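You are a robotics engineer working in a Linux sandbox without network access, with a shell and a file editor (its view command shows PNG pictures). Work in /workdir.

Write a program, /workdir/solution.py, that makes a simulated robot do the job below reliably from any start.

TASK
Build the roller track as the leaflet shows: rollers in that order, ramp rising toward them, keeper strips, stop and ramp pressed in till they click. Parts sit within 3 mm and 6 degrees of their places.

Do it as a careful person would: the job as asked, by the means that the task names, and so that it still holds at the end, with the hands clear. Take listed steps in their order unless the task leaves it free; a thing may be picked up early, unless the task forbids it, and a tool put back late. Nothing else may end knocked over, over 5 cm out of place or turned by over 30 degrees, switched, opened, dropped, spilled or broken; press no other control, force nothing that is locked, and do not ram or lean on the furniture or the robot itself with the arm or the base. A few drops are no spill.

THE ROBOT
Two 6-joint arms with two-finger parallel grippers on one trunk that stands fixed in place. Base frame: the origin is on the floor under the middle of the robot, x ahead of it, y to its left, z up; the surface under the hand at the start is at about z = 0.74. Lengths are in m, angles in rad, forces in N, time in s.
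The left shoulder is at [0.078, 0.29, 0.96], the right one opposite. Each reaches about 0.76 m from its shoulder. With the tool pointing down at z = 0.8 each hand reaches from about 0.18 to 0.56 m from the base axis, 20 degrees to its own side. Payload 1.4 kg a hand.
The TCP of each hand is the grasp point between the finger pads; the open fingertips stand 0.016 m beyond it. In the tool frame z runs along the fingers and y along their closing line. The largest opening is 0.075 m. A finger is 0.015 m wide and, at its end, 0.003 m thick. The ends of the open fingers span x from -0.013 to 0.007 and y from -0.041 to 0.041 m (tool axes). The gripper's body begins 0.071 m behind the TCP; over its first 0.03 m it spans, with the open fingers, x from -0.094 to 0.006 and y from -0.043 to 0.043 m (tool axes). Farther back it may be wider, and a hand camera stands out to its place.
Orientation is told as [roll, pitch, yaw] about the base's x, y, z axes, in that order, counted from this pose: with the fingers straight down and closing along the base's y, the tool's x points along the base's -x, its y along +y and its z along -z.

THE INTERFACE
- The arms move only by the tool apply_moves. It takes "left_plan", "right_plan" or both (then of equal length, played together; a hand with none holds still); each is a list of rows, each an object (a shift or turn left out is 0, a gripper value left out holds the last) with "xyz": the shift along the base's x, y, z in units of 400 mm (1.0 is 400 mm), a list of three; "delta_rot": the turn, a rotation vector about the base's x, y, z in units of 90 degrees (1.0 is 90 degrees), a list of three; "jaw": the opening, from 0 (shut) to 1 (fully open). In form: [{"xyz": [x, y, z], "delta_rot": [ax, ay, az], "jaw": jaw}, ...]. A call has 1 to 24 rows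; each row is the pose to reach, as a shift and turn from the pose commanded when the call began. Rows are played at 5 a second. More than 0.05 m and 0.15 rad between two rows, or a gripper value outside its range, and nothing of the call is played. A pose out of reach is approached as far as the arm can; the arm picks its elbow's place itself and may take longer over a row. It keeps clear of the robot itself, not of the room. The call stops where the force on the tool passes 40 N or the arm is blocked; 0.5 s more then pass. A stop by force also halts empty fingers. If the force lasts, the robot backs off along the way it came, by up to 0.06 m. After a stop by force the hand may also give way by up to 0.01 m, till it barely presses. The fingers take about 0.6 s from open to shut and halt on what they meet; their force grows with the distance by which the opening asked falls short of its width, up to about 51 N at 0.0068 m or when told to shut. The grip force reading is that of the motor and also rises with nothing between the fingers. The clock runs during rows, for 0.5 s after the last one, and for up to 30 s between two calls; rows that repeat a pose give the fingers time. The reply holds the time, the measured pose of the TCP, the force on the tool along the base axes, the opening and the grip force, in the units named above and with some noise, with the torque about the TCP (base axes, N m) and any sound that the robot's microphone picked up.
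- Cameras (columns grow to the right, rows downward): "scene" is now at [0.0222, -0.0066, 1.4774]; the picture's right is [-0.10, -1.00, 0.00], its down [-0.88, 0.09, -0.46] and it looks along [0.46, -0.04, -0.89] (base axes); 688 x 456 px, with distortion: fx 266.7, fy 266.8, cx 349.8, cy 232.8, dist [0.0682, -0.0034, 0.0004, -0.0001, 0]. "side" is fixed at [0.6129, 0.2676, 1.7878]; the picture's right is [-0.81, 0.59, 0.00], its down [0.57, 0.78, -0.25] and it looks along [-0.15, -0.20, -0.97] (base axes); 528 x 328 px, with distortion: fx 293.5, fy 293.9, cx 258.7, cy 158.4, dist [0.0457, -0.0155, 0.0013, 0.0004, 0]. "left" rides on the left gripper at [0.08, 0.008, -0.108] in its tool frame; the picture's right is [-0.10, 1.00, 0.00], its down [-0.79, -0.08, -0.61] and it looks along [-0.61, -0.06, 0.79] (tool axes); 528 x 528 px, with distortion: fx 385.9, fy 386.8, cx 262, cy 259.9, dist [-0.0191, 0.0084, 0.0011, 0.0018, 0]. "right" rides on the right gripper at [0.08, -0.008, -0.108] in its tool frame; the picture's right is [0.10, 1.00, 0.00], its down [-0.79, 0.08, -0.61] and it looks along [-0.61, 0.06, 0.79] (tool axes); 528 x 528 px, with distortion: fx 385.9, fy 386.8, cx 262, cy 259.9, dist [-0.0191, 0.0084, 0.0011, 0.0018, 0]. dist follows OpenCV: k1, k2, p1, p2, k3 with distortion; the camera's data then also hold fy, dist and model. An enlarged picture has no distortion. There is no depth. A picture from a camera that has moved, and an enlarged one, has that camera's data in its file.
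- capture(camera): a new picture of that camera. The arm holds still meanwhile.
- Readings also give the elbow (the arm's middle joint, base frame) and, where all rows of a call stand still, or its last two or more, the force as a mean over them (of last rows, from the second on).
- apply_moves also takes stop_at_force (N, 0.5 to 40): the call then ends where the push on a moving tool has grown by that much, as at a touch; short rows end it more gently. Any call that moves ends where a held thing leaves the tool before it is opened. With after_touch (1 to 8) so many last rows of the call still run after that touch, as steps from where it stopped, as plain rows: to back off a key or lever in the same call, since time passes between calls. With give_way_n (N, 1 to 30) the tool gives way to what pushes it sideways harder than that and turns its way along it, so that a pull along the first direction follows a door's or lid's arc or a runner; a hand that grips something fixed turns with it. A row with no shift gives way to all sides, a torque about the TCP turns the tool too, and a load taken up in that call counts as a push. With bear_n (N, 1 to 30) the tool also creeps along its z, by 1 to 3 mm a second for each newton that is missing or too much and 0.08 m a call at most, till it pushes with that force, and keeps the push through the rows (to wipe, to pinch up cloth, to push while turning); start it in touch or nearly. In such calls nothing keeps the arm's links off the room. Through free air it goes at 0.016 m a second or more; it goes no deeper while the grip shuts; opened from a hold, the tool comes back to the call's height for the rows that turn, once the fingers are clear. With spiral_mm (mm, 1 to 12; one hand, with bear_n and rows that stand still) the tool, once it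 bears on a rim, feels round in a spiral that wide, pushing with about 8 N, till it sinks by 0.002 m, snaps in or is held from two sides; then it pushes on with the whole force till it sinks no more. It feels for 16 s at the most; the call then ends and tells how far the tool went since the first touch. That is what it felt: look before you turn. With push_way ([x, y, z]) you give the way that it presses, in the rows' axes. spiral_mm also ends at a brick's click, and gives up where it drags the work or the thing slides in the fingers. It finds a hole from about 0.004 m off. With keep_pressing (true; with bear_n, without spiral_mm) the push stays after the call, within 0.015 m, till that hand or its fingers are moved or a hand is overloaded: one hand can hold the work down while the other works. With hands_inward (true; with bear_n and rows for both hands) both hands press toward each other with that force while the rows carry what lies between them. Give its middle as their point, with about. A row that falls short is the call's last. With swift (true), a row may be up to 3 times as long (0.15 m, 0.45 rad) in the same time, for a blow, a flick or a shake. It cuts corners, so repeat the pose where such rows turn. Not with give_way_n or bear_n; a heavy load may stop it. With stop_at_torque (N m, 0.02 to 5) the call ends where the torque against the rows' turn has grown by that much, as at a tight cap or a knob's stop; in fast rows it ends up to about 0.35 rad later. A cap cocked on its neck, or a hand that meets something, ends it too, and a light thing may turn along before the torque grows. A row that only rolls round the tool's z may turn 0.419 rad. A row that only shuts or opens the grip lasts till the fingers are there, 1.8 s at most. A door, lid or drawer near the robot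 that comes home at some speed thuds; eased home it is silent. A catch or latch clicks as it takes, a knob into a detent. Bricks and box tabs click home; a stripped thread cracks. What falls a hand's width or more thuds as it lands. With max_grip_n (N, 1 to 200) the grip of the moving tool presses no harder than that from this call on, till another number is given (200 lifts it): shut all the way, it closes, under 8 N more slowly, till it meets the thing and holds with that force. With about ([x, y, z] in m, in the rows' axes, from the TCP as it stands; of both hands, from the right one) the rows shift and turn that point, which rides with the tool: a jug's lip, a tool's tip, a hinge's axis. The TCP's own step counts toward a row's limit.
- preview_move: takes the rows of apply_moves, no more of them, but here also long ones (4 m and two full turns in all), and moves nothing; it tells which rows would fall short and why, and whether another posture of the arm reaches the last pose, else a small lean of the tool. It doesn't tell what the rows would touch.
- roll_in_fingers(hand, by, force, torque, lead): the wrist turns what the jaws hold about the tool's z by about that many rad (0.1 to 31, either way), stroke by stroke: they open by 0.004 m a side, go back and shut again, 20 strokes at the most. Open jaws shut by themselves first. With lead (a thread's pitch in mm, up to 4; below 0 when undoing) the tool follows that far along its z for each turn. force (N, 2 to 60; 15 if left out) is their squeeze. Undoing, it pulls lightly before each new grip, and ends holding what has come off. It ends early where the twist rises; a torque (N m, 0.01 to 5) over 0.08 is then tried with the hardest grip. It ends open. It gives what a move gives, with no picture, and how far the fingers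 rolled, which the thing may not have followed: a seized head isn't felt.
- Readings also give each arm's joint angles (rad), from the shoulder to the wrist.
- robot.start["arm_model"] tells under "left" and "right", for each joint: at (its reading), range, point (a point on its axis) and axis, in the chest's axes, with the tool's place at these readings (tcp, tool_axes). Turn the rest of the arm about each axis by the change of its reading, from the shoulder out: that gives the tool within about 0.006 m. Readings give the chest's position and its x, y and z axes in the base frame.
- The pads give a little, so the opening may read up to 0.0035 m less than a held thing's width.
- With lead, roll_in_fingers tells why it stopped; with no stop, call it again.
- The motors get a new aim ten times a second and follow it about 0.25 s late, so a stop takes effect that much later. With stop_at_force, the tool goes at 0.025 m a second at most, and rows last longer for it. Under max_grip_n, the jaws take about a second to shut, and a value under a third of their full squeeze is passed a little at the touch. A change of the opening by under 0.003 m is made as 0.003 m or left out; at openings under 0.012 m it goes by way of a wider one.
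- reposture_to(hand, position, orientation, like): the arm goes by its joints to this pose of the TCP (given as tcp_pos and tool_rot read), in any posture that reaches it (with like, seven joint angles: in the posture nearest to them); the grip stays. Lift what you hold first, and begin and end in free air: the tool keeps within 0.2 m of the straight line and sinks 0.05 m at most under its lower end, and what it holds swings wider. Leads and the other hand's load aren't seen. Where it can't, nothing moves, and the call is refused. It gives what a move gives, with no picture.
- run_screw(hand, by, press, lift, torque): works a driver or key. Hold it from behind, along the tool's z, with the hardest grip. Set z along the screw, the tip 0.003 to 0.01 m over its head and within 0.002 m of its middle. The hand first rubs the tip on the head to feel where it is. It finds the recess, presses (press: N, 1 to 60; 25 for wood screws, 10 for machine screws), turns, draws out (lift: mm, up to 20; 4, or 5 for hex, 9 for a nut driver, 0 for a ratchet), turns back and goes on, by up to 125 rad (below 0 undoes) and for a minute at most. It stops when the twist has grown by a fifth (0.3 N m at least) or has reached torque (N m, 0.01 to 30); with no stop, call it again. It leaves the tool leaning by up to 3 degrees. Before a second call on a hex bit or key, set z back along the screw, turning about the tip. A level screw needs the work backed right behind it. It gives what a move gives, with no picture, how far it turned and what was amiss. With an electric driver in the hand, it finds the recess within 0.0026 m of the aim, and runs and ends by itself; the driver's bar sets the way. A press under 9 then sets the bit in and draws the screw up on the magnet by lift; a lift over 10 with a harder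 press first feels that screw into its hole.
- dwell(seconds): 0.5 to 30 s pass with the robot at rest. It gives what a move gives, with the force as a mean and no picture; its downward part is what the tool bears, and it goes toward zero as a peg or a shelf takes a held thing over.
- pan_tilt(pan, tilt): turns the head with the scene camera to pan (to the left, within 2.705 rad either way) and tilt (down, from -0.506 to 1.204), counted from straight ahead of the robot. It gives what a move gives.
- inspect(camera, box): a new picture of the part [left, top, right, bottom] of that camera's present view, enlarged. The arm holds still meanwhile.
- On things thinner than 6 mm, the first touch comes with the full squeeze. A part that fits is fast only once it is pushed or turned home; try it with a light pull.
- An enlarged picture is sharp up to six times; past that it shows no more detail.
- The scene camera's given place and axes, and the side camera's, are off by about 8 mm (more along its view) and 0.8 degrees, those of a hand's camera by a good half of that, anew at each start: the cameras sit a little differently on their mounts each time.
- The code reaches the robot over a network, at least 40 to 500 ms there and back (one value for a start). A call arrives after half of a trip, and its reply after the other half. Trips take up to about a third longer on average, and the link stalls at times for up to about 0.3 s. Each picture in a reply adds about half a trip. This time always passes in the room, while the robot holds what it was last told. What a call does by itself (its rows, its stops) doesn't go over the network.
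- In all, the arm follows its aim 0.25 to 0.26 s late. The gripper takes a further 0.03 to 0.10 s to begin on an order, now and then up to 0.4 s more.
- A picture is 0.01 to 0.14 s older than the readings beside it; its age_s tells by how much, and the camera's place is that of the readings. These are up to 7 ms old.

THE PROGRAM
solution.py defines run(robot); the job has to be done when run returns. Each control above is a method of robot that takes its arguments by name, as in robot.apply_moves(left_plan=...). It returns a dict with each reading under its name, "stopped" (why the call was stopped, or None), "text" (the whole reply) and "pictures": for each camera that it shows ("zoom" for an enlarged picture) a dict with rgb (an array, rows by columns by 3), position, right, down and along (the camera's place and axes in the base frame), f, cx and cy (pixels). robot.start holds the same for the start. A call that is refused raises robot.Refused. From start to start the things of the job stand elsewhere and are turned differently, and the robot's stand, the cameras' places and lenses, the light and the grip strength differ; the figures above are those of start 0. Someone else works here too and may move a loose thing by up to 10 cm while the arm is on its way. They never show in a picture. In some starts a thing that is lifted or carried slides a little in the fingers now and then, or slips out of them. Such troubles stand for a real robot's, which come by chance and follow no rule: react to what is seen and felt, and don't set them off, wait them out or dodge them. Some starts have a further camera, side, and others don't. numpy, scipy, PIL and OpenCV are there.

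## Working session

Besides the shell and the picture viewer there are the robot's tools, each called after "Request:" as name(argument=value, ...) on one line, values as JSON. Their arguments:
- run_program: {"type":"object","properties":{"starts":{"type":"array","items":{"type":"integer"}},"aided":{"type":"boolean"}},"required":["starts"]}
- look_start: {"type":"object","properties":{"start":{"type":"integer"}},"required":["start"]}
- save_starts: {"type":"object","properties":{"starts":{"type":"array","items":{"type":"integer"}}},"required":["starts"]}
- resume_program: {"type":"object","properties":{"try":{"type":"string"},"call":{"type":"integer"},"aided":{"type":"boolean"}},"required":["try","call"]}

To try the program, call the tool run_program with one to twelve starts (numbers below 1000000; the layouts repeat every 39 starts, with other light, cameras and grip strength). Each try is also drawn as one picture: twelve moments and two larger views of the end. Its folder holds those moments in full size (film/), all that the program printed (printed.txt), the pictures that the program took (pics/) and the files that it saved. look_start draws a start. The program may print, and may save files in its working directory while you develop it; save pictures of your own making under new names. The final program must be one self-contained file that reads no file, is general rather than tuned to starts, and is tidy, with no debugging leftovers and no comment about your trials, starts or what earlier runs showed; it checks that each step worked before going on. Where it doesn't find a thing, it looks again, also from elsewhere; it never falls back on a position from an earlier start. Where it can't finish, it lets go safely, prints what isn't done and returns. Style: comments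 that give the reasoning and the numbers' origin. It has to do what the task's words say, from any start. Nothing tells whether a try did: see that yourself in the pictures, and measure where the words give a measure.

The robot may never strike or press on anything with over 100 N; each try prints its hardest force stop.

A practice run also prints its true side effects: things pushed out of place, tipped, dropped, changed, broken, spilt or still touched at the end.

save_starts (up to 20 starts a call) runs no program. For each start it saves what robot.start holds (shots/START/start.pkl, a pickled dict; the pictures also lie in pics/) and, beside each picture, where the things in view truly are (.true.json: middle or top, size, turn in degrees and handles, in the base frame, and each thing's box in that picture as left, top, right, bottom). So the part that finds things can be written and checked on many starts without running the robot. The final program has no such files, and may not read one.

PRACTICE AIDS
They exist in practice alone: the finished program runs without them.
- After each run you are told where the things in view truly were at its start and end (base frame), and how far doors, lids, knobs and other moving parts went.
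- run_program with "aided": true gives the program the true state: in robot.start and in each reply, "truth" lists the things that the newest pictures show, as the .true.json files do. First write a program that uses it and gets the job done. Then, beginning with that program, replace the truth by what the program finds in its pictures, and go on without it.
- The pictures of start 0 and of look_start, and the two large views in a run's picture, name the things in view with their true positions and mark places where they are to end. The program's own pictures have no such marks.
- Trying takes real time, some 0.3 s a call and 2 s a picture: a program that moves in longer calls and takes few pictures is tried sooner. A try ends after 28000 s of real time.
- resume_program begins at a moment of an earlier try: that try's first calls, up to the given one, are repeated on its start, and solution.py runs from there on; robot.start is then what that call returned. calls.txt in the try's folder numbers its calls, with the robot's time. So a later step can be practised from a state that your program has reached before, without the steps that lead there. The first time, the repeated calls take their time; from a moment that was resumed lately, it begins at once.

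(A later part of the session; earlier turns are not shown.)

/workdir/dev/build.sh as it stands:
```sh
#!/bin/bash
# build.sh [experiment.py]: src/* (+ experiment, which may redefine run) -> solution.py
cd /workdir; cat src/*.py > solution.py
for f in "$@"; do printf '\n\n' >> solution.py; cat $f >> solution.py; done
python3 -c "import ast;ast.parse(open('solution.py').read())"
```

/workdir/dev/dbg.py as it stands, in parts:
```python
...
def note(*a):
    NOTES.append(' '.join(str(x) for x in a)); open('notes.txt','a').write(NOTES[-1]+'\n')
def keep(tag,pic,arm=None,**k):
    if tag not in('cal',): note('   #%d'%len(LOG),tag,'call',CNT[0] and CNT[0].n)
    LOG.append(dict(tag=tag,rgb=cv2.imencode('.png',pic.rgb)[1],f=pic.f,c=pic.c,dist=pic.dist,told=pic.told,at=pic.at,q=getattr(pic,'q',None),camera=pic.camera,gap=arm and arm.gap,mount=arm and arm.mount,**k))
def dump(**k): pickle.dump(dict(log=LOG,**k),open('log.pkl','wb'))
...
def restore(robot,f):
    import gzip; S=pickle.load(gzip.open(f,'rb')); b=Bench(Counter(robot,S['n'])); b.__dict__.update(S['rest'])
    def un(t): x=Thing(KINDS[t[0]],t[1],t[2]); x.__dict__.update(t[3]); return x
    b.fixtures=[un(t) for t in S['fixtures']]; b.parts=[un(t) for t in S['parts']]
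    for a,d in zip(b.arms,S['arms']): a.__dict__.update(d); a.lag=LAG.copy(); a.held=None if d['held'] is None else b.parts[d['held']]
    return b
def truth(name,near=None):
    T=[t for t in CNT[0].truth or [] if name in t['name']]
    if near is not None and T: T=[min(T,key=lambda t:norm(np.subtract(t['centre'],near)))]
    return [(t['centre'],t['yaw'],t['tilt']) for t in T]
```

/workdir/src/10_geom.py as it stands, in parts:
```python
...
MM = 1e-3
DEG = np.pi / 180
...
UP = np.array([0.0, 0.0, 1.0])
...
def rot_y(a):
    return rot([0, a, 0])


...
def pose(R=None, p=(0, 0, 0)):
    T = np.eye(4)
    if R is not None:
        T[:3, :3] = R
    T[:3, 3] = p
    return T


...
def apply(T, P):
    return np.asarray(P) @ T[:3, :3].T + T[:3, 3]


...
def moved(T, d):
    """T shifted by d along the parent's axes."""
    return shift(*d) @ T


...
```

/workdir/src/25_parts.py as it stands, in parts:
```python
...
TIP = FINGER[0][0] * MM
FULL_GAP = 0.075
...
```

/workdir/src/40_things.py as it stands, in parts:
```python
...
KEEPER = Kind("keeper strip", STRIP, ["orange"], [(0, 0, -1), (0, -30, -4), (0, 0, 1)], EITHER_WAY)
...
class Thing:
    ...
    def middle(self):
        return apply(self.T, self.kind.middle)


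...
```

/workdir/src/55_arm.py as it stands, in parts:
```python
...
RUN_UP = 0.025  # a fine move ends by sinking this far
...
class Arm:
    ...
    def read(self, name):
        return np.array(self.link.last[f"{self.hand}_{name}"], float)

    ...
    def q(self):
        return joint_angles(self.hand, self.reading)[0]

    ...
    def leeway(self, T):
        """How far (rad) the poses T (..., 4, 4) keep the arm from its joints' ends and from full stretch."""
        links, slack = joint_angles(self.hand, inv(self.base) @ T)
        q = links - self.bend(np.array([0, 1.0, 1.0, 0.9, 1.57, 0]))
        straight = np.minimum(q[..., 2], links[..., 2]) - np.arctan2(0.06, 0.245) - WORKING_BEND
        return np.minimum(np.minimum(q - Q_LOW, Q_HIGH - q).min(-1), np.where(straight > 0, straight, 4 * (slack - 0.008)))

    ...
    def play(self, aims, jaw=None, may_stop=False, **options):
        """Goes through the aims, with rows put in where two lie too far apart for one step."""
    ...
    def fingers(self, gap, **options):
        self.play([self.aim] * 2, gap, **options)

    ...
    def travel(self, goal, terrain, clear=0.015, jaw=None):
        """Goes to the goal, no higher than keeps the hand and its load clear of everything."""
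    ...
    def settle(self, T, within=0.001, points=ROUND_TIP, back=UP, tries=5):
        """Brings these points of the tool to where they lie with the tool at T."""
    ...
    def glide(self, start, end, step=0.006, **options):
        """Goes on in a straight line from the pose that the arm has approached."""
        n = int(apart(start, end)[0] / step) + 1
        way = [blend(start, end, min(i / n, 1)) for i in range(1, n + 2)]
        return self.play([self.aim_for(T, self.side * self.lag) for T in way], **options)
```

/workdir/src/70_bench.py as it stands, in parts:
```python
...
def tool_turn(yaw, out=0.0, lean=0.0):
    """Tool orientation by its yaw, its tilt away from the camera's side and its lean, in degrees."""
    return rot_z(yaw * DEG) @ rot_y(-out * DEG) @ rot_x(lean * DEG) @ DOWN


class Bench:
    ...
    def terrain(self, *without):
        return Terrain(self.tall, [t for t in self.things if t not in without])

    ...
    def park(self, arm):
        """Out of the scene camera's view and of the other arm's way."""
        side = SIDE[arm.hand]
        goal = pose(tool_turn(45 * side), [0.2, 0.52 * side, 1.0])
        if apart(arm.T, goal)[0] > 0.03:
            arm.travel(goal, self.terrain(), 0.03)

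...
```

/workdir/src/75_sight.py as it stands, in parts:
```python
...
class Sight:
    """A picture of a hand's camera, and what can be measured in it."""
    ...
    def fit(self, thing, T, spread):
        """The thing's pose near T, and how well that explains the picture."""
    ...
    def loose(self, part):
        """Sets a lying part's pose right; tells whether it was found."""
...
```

View /tmp/m.png

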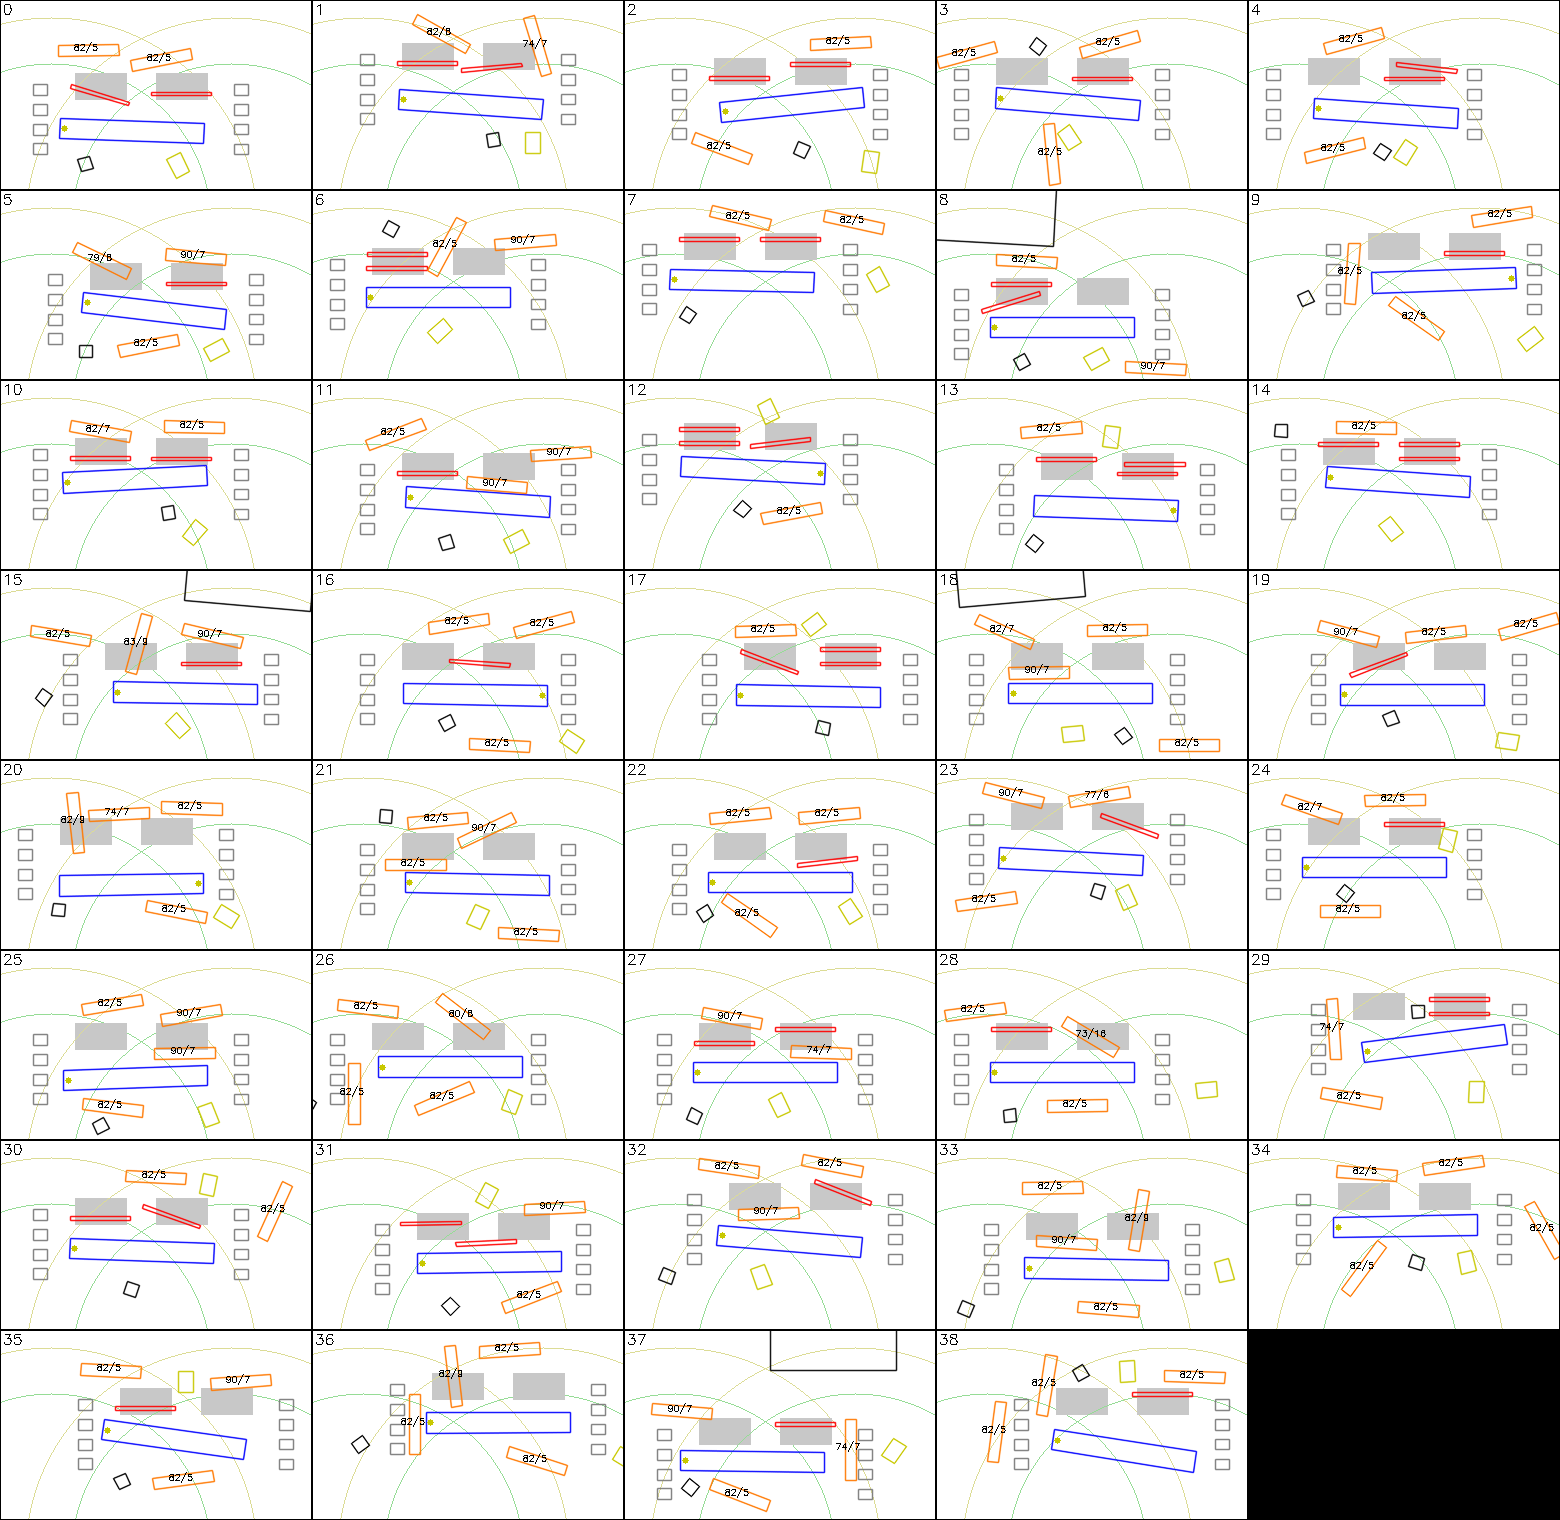

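```bash
cd /workdir; cat > dev/x_7.py <<'E'
def run(robot):
    b=restore(robot,'/workdir/runs/018_start0/cp_strips2.pkl'); t0=time.time()
    try:
        p=max((p for p in b.parts if p.kind is KEEPER),key=lambda p:p.middle[0]); arm=b.arms[0]; b.park(b.arms[1])
        for x,d,deep,lean in((85,(-.03,0,0),.010,30),(85,(0,.04,0),.010,40),(0,(.015,0,0),.016,30),(-85,(.02,0,0),.006,30)):
            pt=max((apply(p.T,np.array([k*abs(x),2.6*np.sign(p.T[2,1]),15])*MM) for k in(1,-1)),key=lambda q:q[1]*np.sign(x+.1))
            R=rot_y(-lean*DEG)@tool_turn(-90); T=pose(R,pt-R@[0,0,TIP])
            note('leeway',arm.leeway(T),pt)
            up=moved(T,.025*UP); arm.travel(moved(up,RUN_UP*UP),b.terrain(),jaw=0.0); arm.settle(up); Sight(b,arm).loose(p); note('before',truth('strip',p.middle))
            lo=moved(T,-deep*UP); arm.glide(up,lo); note('down',np.round((arm.T-T)[:3,3]*1e3,1),arm.read('ft_force'))
            arm.glide(lo,moved(lo,d),.004); note('drag',np.round((arm.T-T)[:3,3]*1e3,1),arm.read('ft_force'))
            arm.glide(moved(lo,d),moved(up,d)); arm.fingers(FULL_GAP); s=Sight(b,arm); note('after',truth('strip',p.middle))
            T,sc=s.fit(p,p.T,play(KEEPER,p.T,[.015,.02,.001],np.array([1,1,8])*DEG)); p.T=T; note(sc,p.middle); keep('after',s.pic,arm,items=[(p.kind.name,T)])
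    except Exception: note(traceback.format_exc()); print('failed')
    finally: print('time',b.link.last['time_s'],time.time()-t0); dump()
E
dev/build.sh dev/dbg.py dev/x_7.py
```

```text
(no output)
```

Request:
resume_program(try="018_start0", call=463, aided=true)

```text
start 0: the program ran to its end; ended at 1122 s after 47 calls; force stops 0; side effects: rt keeper1 is still touched; picture: runs/024_start0/film.png
truly, at the start (base frame, m): track channel middle [0.367, 0.03, 0.756], turned -92.0 degrees; plain roller middle [0.306, 0.335, 0.763], turned 0.0 degrees; brake roller middle [0.372, -0.335, 0.763], turned 0.0 degrees; plain roller middle [0.437, 0.335, 0.763], turned 0.0 degrees; plain roller middle [0.504, 0.335, 0.763], turned 0.0 degrees; brake roller middle [0.503, -0.335, 0.763], turned 0.0 degrees; plain roller middle [0.437, -0.335, 0.763], turned 0.0 degrees; plain roller middle [0.305, -0.335, 0.763], turned 0.0 degrees; entry roller middle [0.371, 0.335, 0.763], turned 0.0 degrees; keeper strip middle [0.635, 0.174, 0.745], turned 91.0 degrees; keeper strip middle [0.486, 0.136, 0.763], turned 73.0 degrees; keeper strip middle [0.49, -0.135, 0.763], turned -90.0 degrees; keeper strip middle [0.603, -0.068, 0.745], turned 101.0 degrees; carton stop middle [0.251, -0.124, 0.751], turned -154.0 degrees; entry ramp middle [0.257, 0.185, 0.755], turned -75.0 degrees
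truly, at the end (base frame, m): track channel middle [0.367, 0.03, 0.756], turned -92.0 degrees; plain roller middle [0.373, 0.212, 0.765], turned -91.0 degrees; brake roller middle [0.372, 0.16, 0.765], turned 88.0 degrees; plain roller middle [0.37, 0.108, 0.765], turned -92.0 degrees; plain roller middle [0.368, 0.056, 0.765], turned -92.0 degrees; brake roller middle [0.366, 0.004, 0.765], turned 88.0 degrees; plain roller middle [0.365, -0.048, 0.765], turned 88.0 degrees; plain roller middle [0.363, -0.1, 0.765], turned 88.0 degrees; entry roller middle [0.361, -0.152, 0.765], turned -92.0 degrees; keeper strip middle [0.641, 0.196, 0.745], turned 99.0 degrees; keeper strip middle [0.343, 0.135, 0.762], turned 88.0 degrees; keeper strip middle [0.336, -0.073, 0.762], turned -92.0 degrees; keeper strip middle [0.603, -0.068, 0.745], turned 101.0 degrees; carton stop middle [0.251, -0.124, 0.751], turned -154.0 degrees; entry ramp middle [0.257, 0.185, 0.755], turned -75.0 degrees; leaflet middle [0.795, 0.235, 0.873], turned -89.0 degrees
time 1121.2 41.662718057632446
```

```bash
cd /workdir; cut -c1-420 $(ls -d runs/* | tail -1)/notes.txt | grep -v '^  *[~^]*$' | grep -v '^   #'
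```

```text
leeway 0.6120893118400657 [0.6293 0.2658 0.7475]
  settle left 3 [-0.9 -0.3 -1. ] 0.25
 loose keeper strip [0.84 0.5 ] [-0.9 -1.  -0. ] [-0.5  0.2 -1.7]
before [([0.635, 0.174, 0.745], 91.0, 82)]
down [ 3.2 -0.2 -1.6] [-2.7  0.6  2.3]
drag [-13.5   0.3  -1.5] [2.6 0.7 2.4]
after [([0.623, 0.178, 0.745], 98.0, 82)]
0.8081349487094562 [0.6251 0.1839 0.7425]
leeway 0.6077955969418125 [0.6095 0.2676 0.7439]
  settle left 2 [-0.5 -0.1 -0.3] 0.20
 loose keeper strip [0.85 0.34] [-1.   0.6 -0.2] [ 0.6 -0.3 -0.8]
before [([0.623, 0.178, 0.745], 98.0, 82)]
down [ 6.6 -0.8  2.3] [-1.5  1.   4.1]
drag [11.7 30.   2.7] [ 1.1 -1.   2.9]
after [([0.627, 0.208, 0.745], 96.0, 82)]
0.8044100905207187 [0.6312 0.2155 0.7403]
leeway 0.7050096235385288 [0.627  0.2151 0.7423]
  settle left 4 [-1.   0.2 -0. ] 0.26
 loose keeper strip [0.93 0.32] [ 1.1 -6.4  0.1] [-3.5 -0.2  1.4]
before [([0.627, 0.208, 0.745], 96.0, 82)]
down [ 9.8 -1.1  2.3] [-1.4  0.4  4.7]
drag [25.5 -2.3  1.9] [-4.3  1.5  4.9]
after [([0.638, 0.205, 0.745], 98.0, 82)]
0.8512519027278657 [0.6413 0.2095 0.7404]
leeway 0.34858114304557763 [0.6501 0.1249 0.7417]
  settle left 1 [ 0.5  0.  -0.9] 0.08
 loose keeper strip [0.87 0.24] [ 0.2 -2.6 -0.3] [-1.4  1.  -0. ]
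before [([0.638, 0.205, 0.745], 98.0, 82)]
down [ 2.6 -1.   2.4] [-3.5  1.   3.2]
drag [23.2 -4.8  2.3] [-5.1  1.2  1.7]
after [([0.641, 0.196, 0.745], 99.0, 82)]
0.858666477998811 [0.6447 0.2043 0.7393]
```

```bash
cd /workdir; wc -l src/* dev/*.py
```

```text
   110 src/10_geom.py
    54 src/15_arm.py
   101 src/20_shape.py
   133 src/25_parts.py
   257 src/30_vision.py
   123 src/40_things.py
   244 src/45_survey.py
    93 src/50_terrain.py
   217 src/55_arm.py
   103 src/60_calibration.py
    92 src/62_grasps.py
   154 src/65_plan.py
   124 src/70_bench.py
   101 src/75_sight.py
   228 src/80_work.py
    91 dev/base0.py
    40 dev/dbg.py
    34 dev/e1.py
    22 dev/e2.py
    43 dev/e3.py
    21 dev/e4.py
    29 dev/e5.py
   103 dev/ef.py
    48 dev/errmodel.py
    28 dev/f_bench.py
    28 dev/f_finger.py
    30 dev/f_parts.py
    33 dev/f_rack.py
    38 dev/fitdim.py
    20 dev/kin0.py
    27 dev/layouts.py
    18 dev/lib.py
    16 dev/mont.py
    21 dev/offline.py
    16 dev/show.py
     6 dev/sub.py
    15 dev/summ.py
    17 dev/t.py
    17 dev/t_pick.py
    24 dev/t_plan.py
    23 dev/t_survey.py
    11 dev/x_1.py
    26 dev/x_2.py
    19 dev/x_3.py
    25 dev/x_4.py
    18 dev/x_5.py
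    18 dev/x_6.py
    15 dev/x_7.py
    21 dev/x_cal.py
  3095 total
```

```bash
cd /workdir; cat src/10* src/15* src/20* src/25*
```

```text
import time

import cv2
import numpy as np
from scipy.ndimage import distance_transform_edt
from scipy.spatial import ConvexHull
from scipy.spatial.transform import Rotation

MM = 1e-3
DEG = np.pi / 180
HANDS = ("left", "right")
SIDE = {"left": 1, "right": -1}
OTHER = {"left": "right", "right": "left"}
TABLE = 0.74
UP = np.array([0.0, 0.0, 1.0])
DOWN = np.diag([-1.0, 1.0, -1.0])  # tool axes at roll = pitch = yaw = 0


# ---------------------------------------------------------------- rigid motions

def rot(v):
    return cv2.Rodrigues(np.asarray(v, float))[0]


def rot_x(a):
    return rot([a, 0, 0])


def rot_y(a):
    return rot([0, a, 0])


def rot_z(a):
    return rot([0, 0, a])


def log_rot(R):
    return Rotation.from_matrix(R).as_rotvec()


def pose(R=None, p=(0, 0, 0)):
    T = np.eye(4)
    if R is not None:
        T[:3, :3] = R
    T[:3, 3] = p
    return T


def shift(x, y, z):
    return pose(None, (x, y, z))


def inv(T):
    return pose(T[:3, :3].T, -T[:3, :3].T @ T[:3, 3])


def apply(T, P):
    return np.asarray(P) @ T[:3, :3].T + T[:3, 3]


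def motion(v):
    """Pose from a small shift v[:3] and a turn v[3:]."""
    return pose(rot(v[3:]), v[:3])


def log_pose(T):
    return np.r_[T[:3, 3], log_rot(T[:3, :3])]


def skew(p):
    return np.array([[0, -p[2], p[1]], [p[2], 0, -p[0]], [-p[1], p[0], 0]])


def adjoint(T):
    """Carries a small motion from the frame T into T's parent frame."""
    R = T[:3, :3]
    return np.block([[R, skew(T[:3, 3]) @ R], [np.zeros((3, 3)), R]])


def unit(v):
    v = np.asarray(v, float)
    return v / np.maximum(np.linalg.norm(v, axis=-1, keepdims=True), 1e-12)


def norm(v):
    return float(np.linalg.norm(v))


def wrap(a):
    return (a + np.pi) % (2 * np.pi) - np.pi


def apart(A, B):
    """Distance and angle between two poses."""
    return norm(A[:3, 3] - B[:3, 3]), norm(log_rot(A[:3, :3] @ B[:3, :3].T))


def blend(A, B, t):
    turn = log_rot(B[:3, :3] @ A[:3, :3].T)
    return pose(rot(turn * t) @ A[:3, :3], A[:3, 3] + (B[:3, 3] - A[:3, 3]) * t)


def moved(T, d):
    """T shifted by d along the parent's axes."""
    return shift(*d) @ T


def heading(v):
    return float(np.arctan2(v[1], v[0]))


# ---------------------------------------------------------------- the arm's geometry

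# Ranges, and the joints' places at zero angles (from robot.start["arm_model"]; the same for both
# arms but mirrored).
Q_LOW = np.array([-2.583, -1.535, 0.035, -1.535, 0.035, -2.059])
Q_HIGH = np.array([3.019, 2.059, 3.054, 1.535, 3.106, 2.059])
UPPER_ARM, FOREARM, WRIST_LINK = 0.264, float(np.hypot(0.06, 0.245)), 0.074
WRIST_TO_TCP = np.array([0.044, 0.0, 0.1663])  # tool axes
LEAST_BEND = 0.12  # the elbow is never straightened further; that costs 1 mm of reach
WORKING_BEND = 0.38  # with the elbow straighter than this the readings stray by up to a centimetre


def chain(hand, q):
    """Tool pose, and a point on and the direction of each joint's axis, at joint angles q."""
    s = SIDE[hand]
    points = np.array([[0.06, 0.3 * s, 0.96], [0.08, 0.3 * s, 0.96], [0.08, 0.3 * s, 1.224],
                       [0.02, 0.3 * s, 1.469], [0.02, 0.3 * s, 1.543], [0.02, 0.3 * s, 1.543]])
    axes = np.array([[0, 0, -s], [0, 1, 0], [0, 1, 0], [0, 1, 0], [-s, 0, 0], [0, 1, 0]], float)
    T = np.eye(4)
    for i in range(6):
        R = rot(axes[i] * q[i])
        T = T @ pose(R, points[i] - R @ points[i])
        points[i], axes[i] = apply(T, points[i]), T[:3, :3] @ axes[i]
    return T @ pose([[1, 0, 0], [0, 0, -s], [0, s, 0]], [0.064, 0.1337 * s, 1.543]), points, axes


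def joint_angles(hand, T):
    """Joint angles for the tool poses T (..., 4, 4), elbow up, and how far the arm could still stretch."""
    s = SIDE[hand]
    R = T[..., :3, :3]
    W = T[..., :3, 3] - R @ WRIST_TO_TCP - [0.06, 0.3 * s, 0.96]
    swing = np.arctan2(W[..., 1], W[..., 0])
    c, n = np.cos(swing)[..., None], np.sin(swing)[..., None]
    outward, sideways, upward = c * R[..., 0, :] + n * R[..., 1, :], c * R[..., 1, :] - n * R[..., 0, :], R[..., 2, :]
    q5 = np.arccos(np.clip(-s * sideways[..., 2], -1, 1))
    pitch = np.arctan2(outward[..., 2], upward[..., 2]) % (2 * np.pi)
    out = np.hypot(W[..., 0], W[..., 1]) - 0.02 - WRIST_LINK * np.sin(pitch)
    high = W[..., 2] - WRIST_LINK * np.cos(pitch)
    span = np.hypot(out, high)
    bend = np.arccos(np.clip((span ** 2 - UPPER_ARM ** 2 - FOREARM ** 2) / (2 * UPPER_ARM * FOREARM), -1, np.cos(LEAST_BEND)))
    q2 = np.arctan2(out, high) - np.arctan2(FOREARM * np.sin(bend), UPPER_ARM + FOREARM * np.cos(bend))
    q3 = bend + np.arctan2(0.06, 0.245)
    across = np.cos(pitch)[..., None] * outward - np.sin(pitch)[..., None] * upward
    q6 = s * np.arctan2(across[..., 1], across[..., 0])
    return np.stack([-s * swing, q2, q3, pitch - q2 - q3, q5, q6], -1), UPPER_ARM + FOREARM - MM - span


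def gravity_torques(hand, q):
    """The joints' loads (N m) under guessed link masses; only their trend with posture matters."""
    T, P, A = chain(hand, q)
    masses = np.array([0, 1.2, 1.0, 0.4, 0.35, 0.8])
    centres = np.vstack([P[0], (P[1:4] + P[2:5]) / 2, P[4], apply(T, [-0.03, 0, -0.09])])
    return np.array([np.cross(masses[i:] @ (centres[i:] - P[i]), -9.81 * UP) @ A[i] for i in range(6)])

# ---------------------------------------------------------------- shapes

def box(x0, x1, y0, y1, z0, z1):
    return np.array([[x, y, z] for x in (x0, x1) for y in (y0, y1) for z in (z0, z1)], float)


def prism(xz, y0, y1):
    return np.array([[x, y, z] for x, z in xz for y in (y0, y1)], float)


def drum(radius, y0, y1, facets):
    angles = (np.arange(facets) + 0.5) * 2 * np.pi / facets
    return prism(radius * np.c_[np.cos(angles), np.sin(angles)], y0, y1)


def face_planes(V):
    E = ConvexHull(V).equations
    return E[np.unique(np.round(E, 5) + 0.0, axis=0, return_index=True)[1]]


class Shape:
    """A thing as convex solids (they hide and collide) and edges (they show in pictures).

    All is given in mm. An edge may be rounded: then it is the axis of the rounding,
    and the outline that a camera sees lies one radius beside it.
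    """

    def __init__(self):
        self.corners, self.planes, self.edges = [], [], []

    def solid(self, V):
        self.corners.append(V * MM)
        self.planes.append(face_planes(V * MM))

    def line(self, a, b, weight=1.0):
        self.edges.append(np.r_[np.multiply(a, MM), np.multiply(b, MM), np.zeros(7), weight, weight])

    def path(self, points, weight=1.0):
            self.line(a, b, weight)

    def body(self, V, radius=0.0, crease=0.5, keep=None):
        """A convex solid with its own edges; crease weighs those inside its outline."""
        self.solid(V)
        planes = face_planes(V)
        on = np.abs(V @ planes[:, :3].T + planes[:, 3]) < 1e-3
        core = np.array([v + np.linalg.lstsq(planes[o, :3], np.full(o.sum(), -radius), rcond=None)[0]
                         for v, o in zip(V, on)])
        for i in range(len(V)):
            for j in range(i):
                faces = np.flatnonzero(on[i] & on[j])
                if len(faces) == 2 and (keep is None or keep(V[i], V[j])):
                    n1, n2 = planes[faces, :3]
                    inner = crease if n1 @ n2 < 0.85 else 0.0  # facets of a round face don't show
                    self.edges.append(np.r_[core[i] * MM, core[j] * MM, n1, n2, radius * MM, 1.0, inner])

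    def done(self):
        self.edges = np.array(self.edges).reshape(-1, 15)
        self.hull = np.vstack(self.corners)
        self.centres = np.array([V.mean(0) for V in self.corners])
        self.radii = np.array([np.linalg.norm(V - V.mean(0), axis=1).max() for V in self.corners])
        return self

    def skin(self, spacing):
        """Points spread over the solids' faces, about spacing apart, with the corners."""
        points = [self.hull]
        for V, E in zip(self.corners, self.planes):
            for plane in E:
                face = V[np.abs(V @ plane[:3] + plane[3]) < 2e-5]
                axes = np.linalg.svd(face - face.mean(0))[2][:2]
                flat = (face - face[0]) @ axes.T
                a, b = [np.linspace(lo, hi, int((hi - lo) / spacing) + 2) for lo, hi in zip(flat.min(0), flat.max(0))]
                P = face[0] + np.stack(np.meshgrid(a, b), -1).reshape(-1, 2) @ axes
                points.append(P[(P @ E[:, :3].T + E[:, 3]).max(1) < 2e-5])
                ring = face[cv2.convexHull(flat.astype(np.float32), returnPoints=False)[:, 0]]
                points += [np.linspace(p, q, int(norm(q - p) / spacing) + 2) for p, q in zip(ring, np.roll(ring, 1, 0))]
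        P = np.vstack(points)
        P = P[self.gap(P) > -0.2 * MM]
        return P[np.unique(np.round(P / (0.6 * spacing)), axis=0, return_index=True)[1]]

    def hides(self, P, eye, margin):
        """Which of the points P lie behind this shape, grown by margin, as seen from eye."""
        hidden = np.zeros(len(P), bool)
        ray = eye - P
        length = np.einsum("ij,ij->i", ray, ray)
        for E, c, r in zip(self.planes, self.centres, self.radii):
            t = np.clip(np.einsum("ij,ij->i", c - P, ray) / length, 0, 1)
            off = P + ray * t[:, None] - c
            near = np.flatnonzero((np.einsum("ij,ij->i", off, off) < (r + 2 * abs(margin)) ** 2) & ~hidden)
            if len(near):
                a = P[near] @ E[:, :3].T + E[:, 3] - margin
                b = ray[near] @ E[:, :3].T + 1e-12
                t = -a / b
                hidden[near] = np.where(b < 0, t, 0).max(1).clip(0) < np.where(b > 0, t, 1).min(1).clip(None, 1)
        return hidden

    def gap(self, P):
        """Distance of each point from the shape (a lower bound near edges; below 0 inside)."""
        return np.min([(P @ E[:, :3].T + E[:, 3]).max(1) for E in self.planes], axis=0)


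# The parts' sizes, in mm, are measured from enlarged pictures of them.
# Channel frame: origin on the mat under its middle, the arrow points along -x.
NOTCHES = (np.arange(8) - 3.5) * 52


def make_channel():
    s = Shape()
    s.solid(box(-240, 240, -34, 34, 0, 3))
    top = [(-240, 32)]
    for x in NOTCHES:
        top += [(x - 6, 32), (x - 3.4, 29), (x - 3.4, 22), (x + 3.4, 22), (x + 3.4, 29), (x + 6, 32)]
    top.append((240, 32))
    ends = [[(-240, 0), (-240, 32)]]
    for x in NOTCHES:
        ends += [[(x - 3.4, 0), (x - 3.4, 29), (x - 6, 32)], [(x + 3.4, 0), (x + 3.4, 29), (x + 6, 32)]]
    ends.append([(240, 0), (240, 32)])
    for k in (1, -1):
        s.solid(np.array([[x, k * y, z] for x in (-240, 240)
                          for y, z in ((31, 0), (31, 11), (32.4, 14), (34, 14), (34, 0))], float))
        s.solid(box(-240, 240, 22 * k, 25 * k, 0, 22))
        for a, b in zip(ends[::2], ends[1::2]):
            s.solid(prism(a + b, 22 * k, 25 * k))
        for y in (22 * k, 25 * k):
            # Short edges are all that fixes the place along the channel, so they weigh more.
            for (x0, z0), (x1, z1) in zip(top, top[1:]):
                s.line((x0, y, z0), (x1, y, z1), 1.0 if abs(x1 - x0) > 10 else 2.0)
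            s.line((-240, y, 3), (240, y, 3), 0.6)
        for x, z in top:
            s.line((x, 22 * k, z), (x, 25 * k, z), 2.0)
        s.line((-240, 34 * k, 14), (240, 34 * k, 14))
        s.line((-240, 32.4 * k, 14), (240, 32.4 * k, 14), 0.4)
        s.line((-240, 34 * k, 0), (240, 34 * k, 0), 0.3)
        for x in (-206, 0, 206):  # roofed blocks in the groove; a strip goes between two of them
            s.solid(prism([(x - 2, 0), (x - 2, 17), (x, 21), (x + 2, 17), (x + 2, 0)], 25 * k, 31 * k))
        for x in (-240, 240):
            s.path([(x, k * y, z) for y, z in ((34, 0), (34, 14), (32.4, 14))])
            s.path([(x, k * y, z) for y, z in ((31, 3), (25, 3), (25, 32))], 2.0)
            s.line((x, 22 * k, 32), (x, 22 * k, 24), 2.0)
    for x0 in (-240, -213, 204, 237):
        s.solid(box(x0, x0 + 3, -22, 22, 0, 24))
        for x in (x0, x0 + 3):
            s.line((x, -22, 24), (x, 22, 24), 1.5)
            s.line((x, -22, 3), (x, 22, 3), 1.0 if abs(x) < 240 else 0.0)
    s.path([(-200, -15, 3.2), (-200, 15, 3.2), (-80.3, 15, 3.2), (-80.3, -15, 3.2), (-200, -15, 3.2)])
    return s.done()


def make_roller():
    """Origin in its middle, axle along y."""
    s = Shape()
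    s.body(drum(18.08, -20, 20, 24), 1.0, 0.3)
    s.solid(drum(7, -21.5, 21.5, 8))
    s.body(drum(3, -24, 24, 8), 0.0, 0.3)
    return s.done()


def make_strip():
    """Origin under the middle of the web, length along x, head up."""
    s = Shape()
    s.body(box(-101, 101, -2.6, 2.6, 0, 30), 0.9, 0.4)
    s.body(box(-101, 101, -6.6, 6.6, 30, 38), 0.9, 0.4)
    s.edges = [np.r_[e[:13], e[13:] * (1 if abs(e[3] - e[0]) > 0.1 else 3)] for e in s.edges]
    return s.done()


def make_stop():
    """Origin under the middle of the foot; a rubber pad on each face."""
    s = Shape()
    s.body(box(-11.5, 11.5, -21.6, 21.6, 0, 29.2), 0.5, 0.4)
    s.body(box(-9.5, 9.5, -25, 25, 29.2, 70), 3.6, 0.0)
    s.solid(box(-10.4, 10.4, -17, 17, 45.6, 64))
    for x in (-10.4, 10.4):
        s.path([(x, y, z) for y, z in ((-17, 45.6), (17, 45.6), (17, 64), (-17, 64), (-17, 45.6))], 0.7)
    return s.done()


def make_ramp():
    """Origin under its middle, the high side facing -x."""
    s = Shape()
    s.body(prism([(-14.6, 0), (14.6, 0), (14.6, 29.7), (-14.6, 41)], -21.6, 21.6), 0.7, 0.35)
    return s.done()


RACK_SEATS = [(x, 0, 23) for x in (-99, -33, 33, 99)]
HOLDER_SLOTS = (-25, 25)


def make_rack(full):
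    """The rollers lie across it."""
    s = Shape()
    s.body(box(-130, 130, -36.1, 36.1, 0, 4), 0.8, 0.2)
    for k in (1, -1):
        s.body(box(-115, 115, 22 * k, 27 * k, 4, 26), 0.0, 0.3)
    for seat in RACK_SEATS * full:
        s.body(drum(18.08, -20, 20, 24) + seat, 1.0, 0.2)
    return s.done()


def make_holder():
    s = Shape()
    s.body(box(-42.2, 42.2, -85.3, 85.3, 0, 4), 0.8, 0.2)
    for x in HOLDER_SLOTS:
        for j, k in ((1, 1), (1, -1), (-1, 1), (-1, -1)):
            s.body(box(x + 3.4 * j, x + 8.8 * j, 54 * k, 66 * k, 4, 15.5), 0.7, 0.4)
    return s.done()


CHANNEL, ROLLER, STRIP, STOP, RAMP = make_channel(), make_roller(), make_strip(), make_stop(), make_ramp()
RACK, FULL_RACK, HOLDER = make_rack(False), make_rack(True), make_holder()

# A finger's sections in the tool frame: z, x from, x to, y from, y to (y from the pad's plane).
FINGER = [(15.8, -7, 5.7, 0, 2.7), (-12.5, -30.6, 7, 0.8, 6.6), (-34, -56, 8.1, 1.8, 14.4),
          (-48, -95, 8.7, 2.4, 23), (-71, -95, 9.3, 2.8, 23)]
TIP = FINGER[0][0] * MM
FULL_GAP = 0.075


def make_gripper(gap):
    """Fingers, body, motor and camera. Its edges are the fingers' outline as their own camera sees it."""
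    s = Shape()
    g = gap / 2 / MM
    for k in (1, -1):
        cuts = [[[x, k * (g + y), z] for x in (x0, x1) for y in (y0, y1)] for z, x0, x1, y0, y1 in FINGER]
        for a, b in zip(cuts, cuts[1:]):
            s.solid(np.array(a + b))
        s.path([(x, k * (g + y), z) for x, y, z in ((-7, 0, 15.8), (5.7, 0, 15.8), (5.7, 2.7, 15.8))], 2.0)
        s.path([(x, k * (g + y), z) for x, y, z in ((5.7, 2.7, 15.8), (7, 6.6, -12.5), (9.1, 22.1, -55.3))])
        s.path([(x, k * (g + y), z) for x, y, z in ((-7, 0, 15.8), (-30.6, 0.8, -12.5), (-39, 1.3, -22.6))])
    s.solid(box(-95, 9, -43, 43, -88, -61))
    s.solid(drum(32, -200, -88, 8)[:, [0, 2, 1]] - [44, 0, 0])
    s.solid(box(9, 108, -22, 22, -140, -98))  # the camera on its rod
    return s.done()
```

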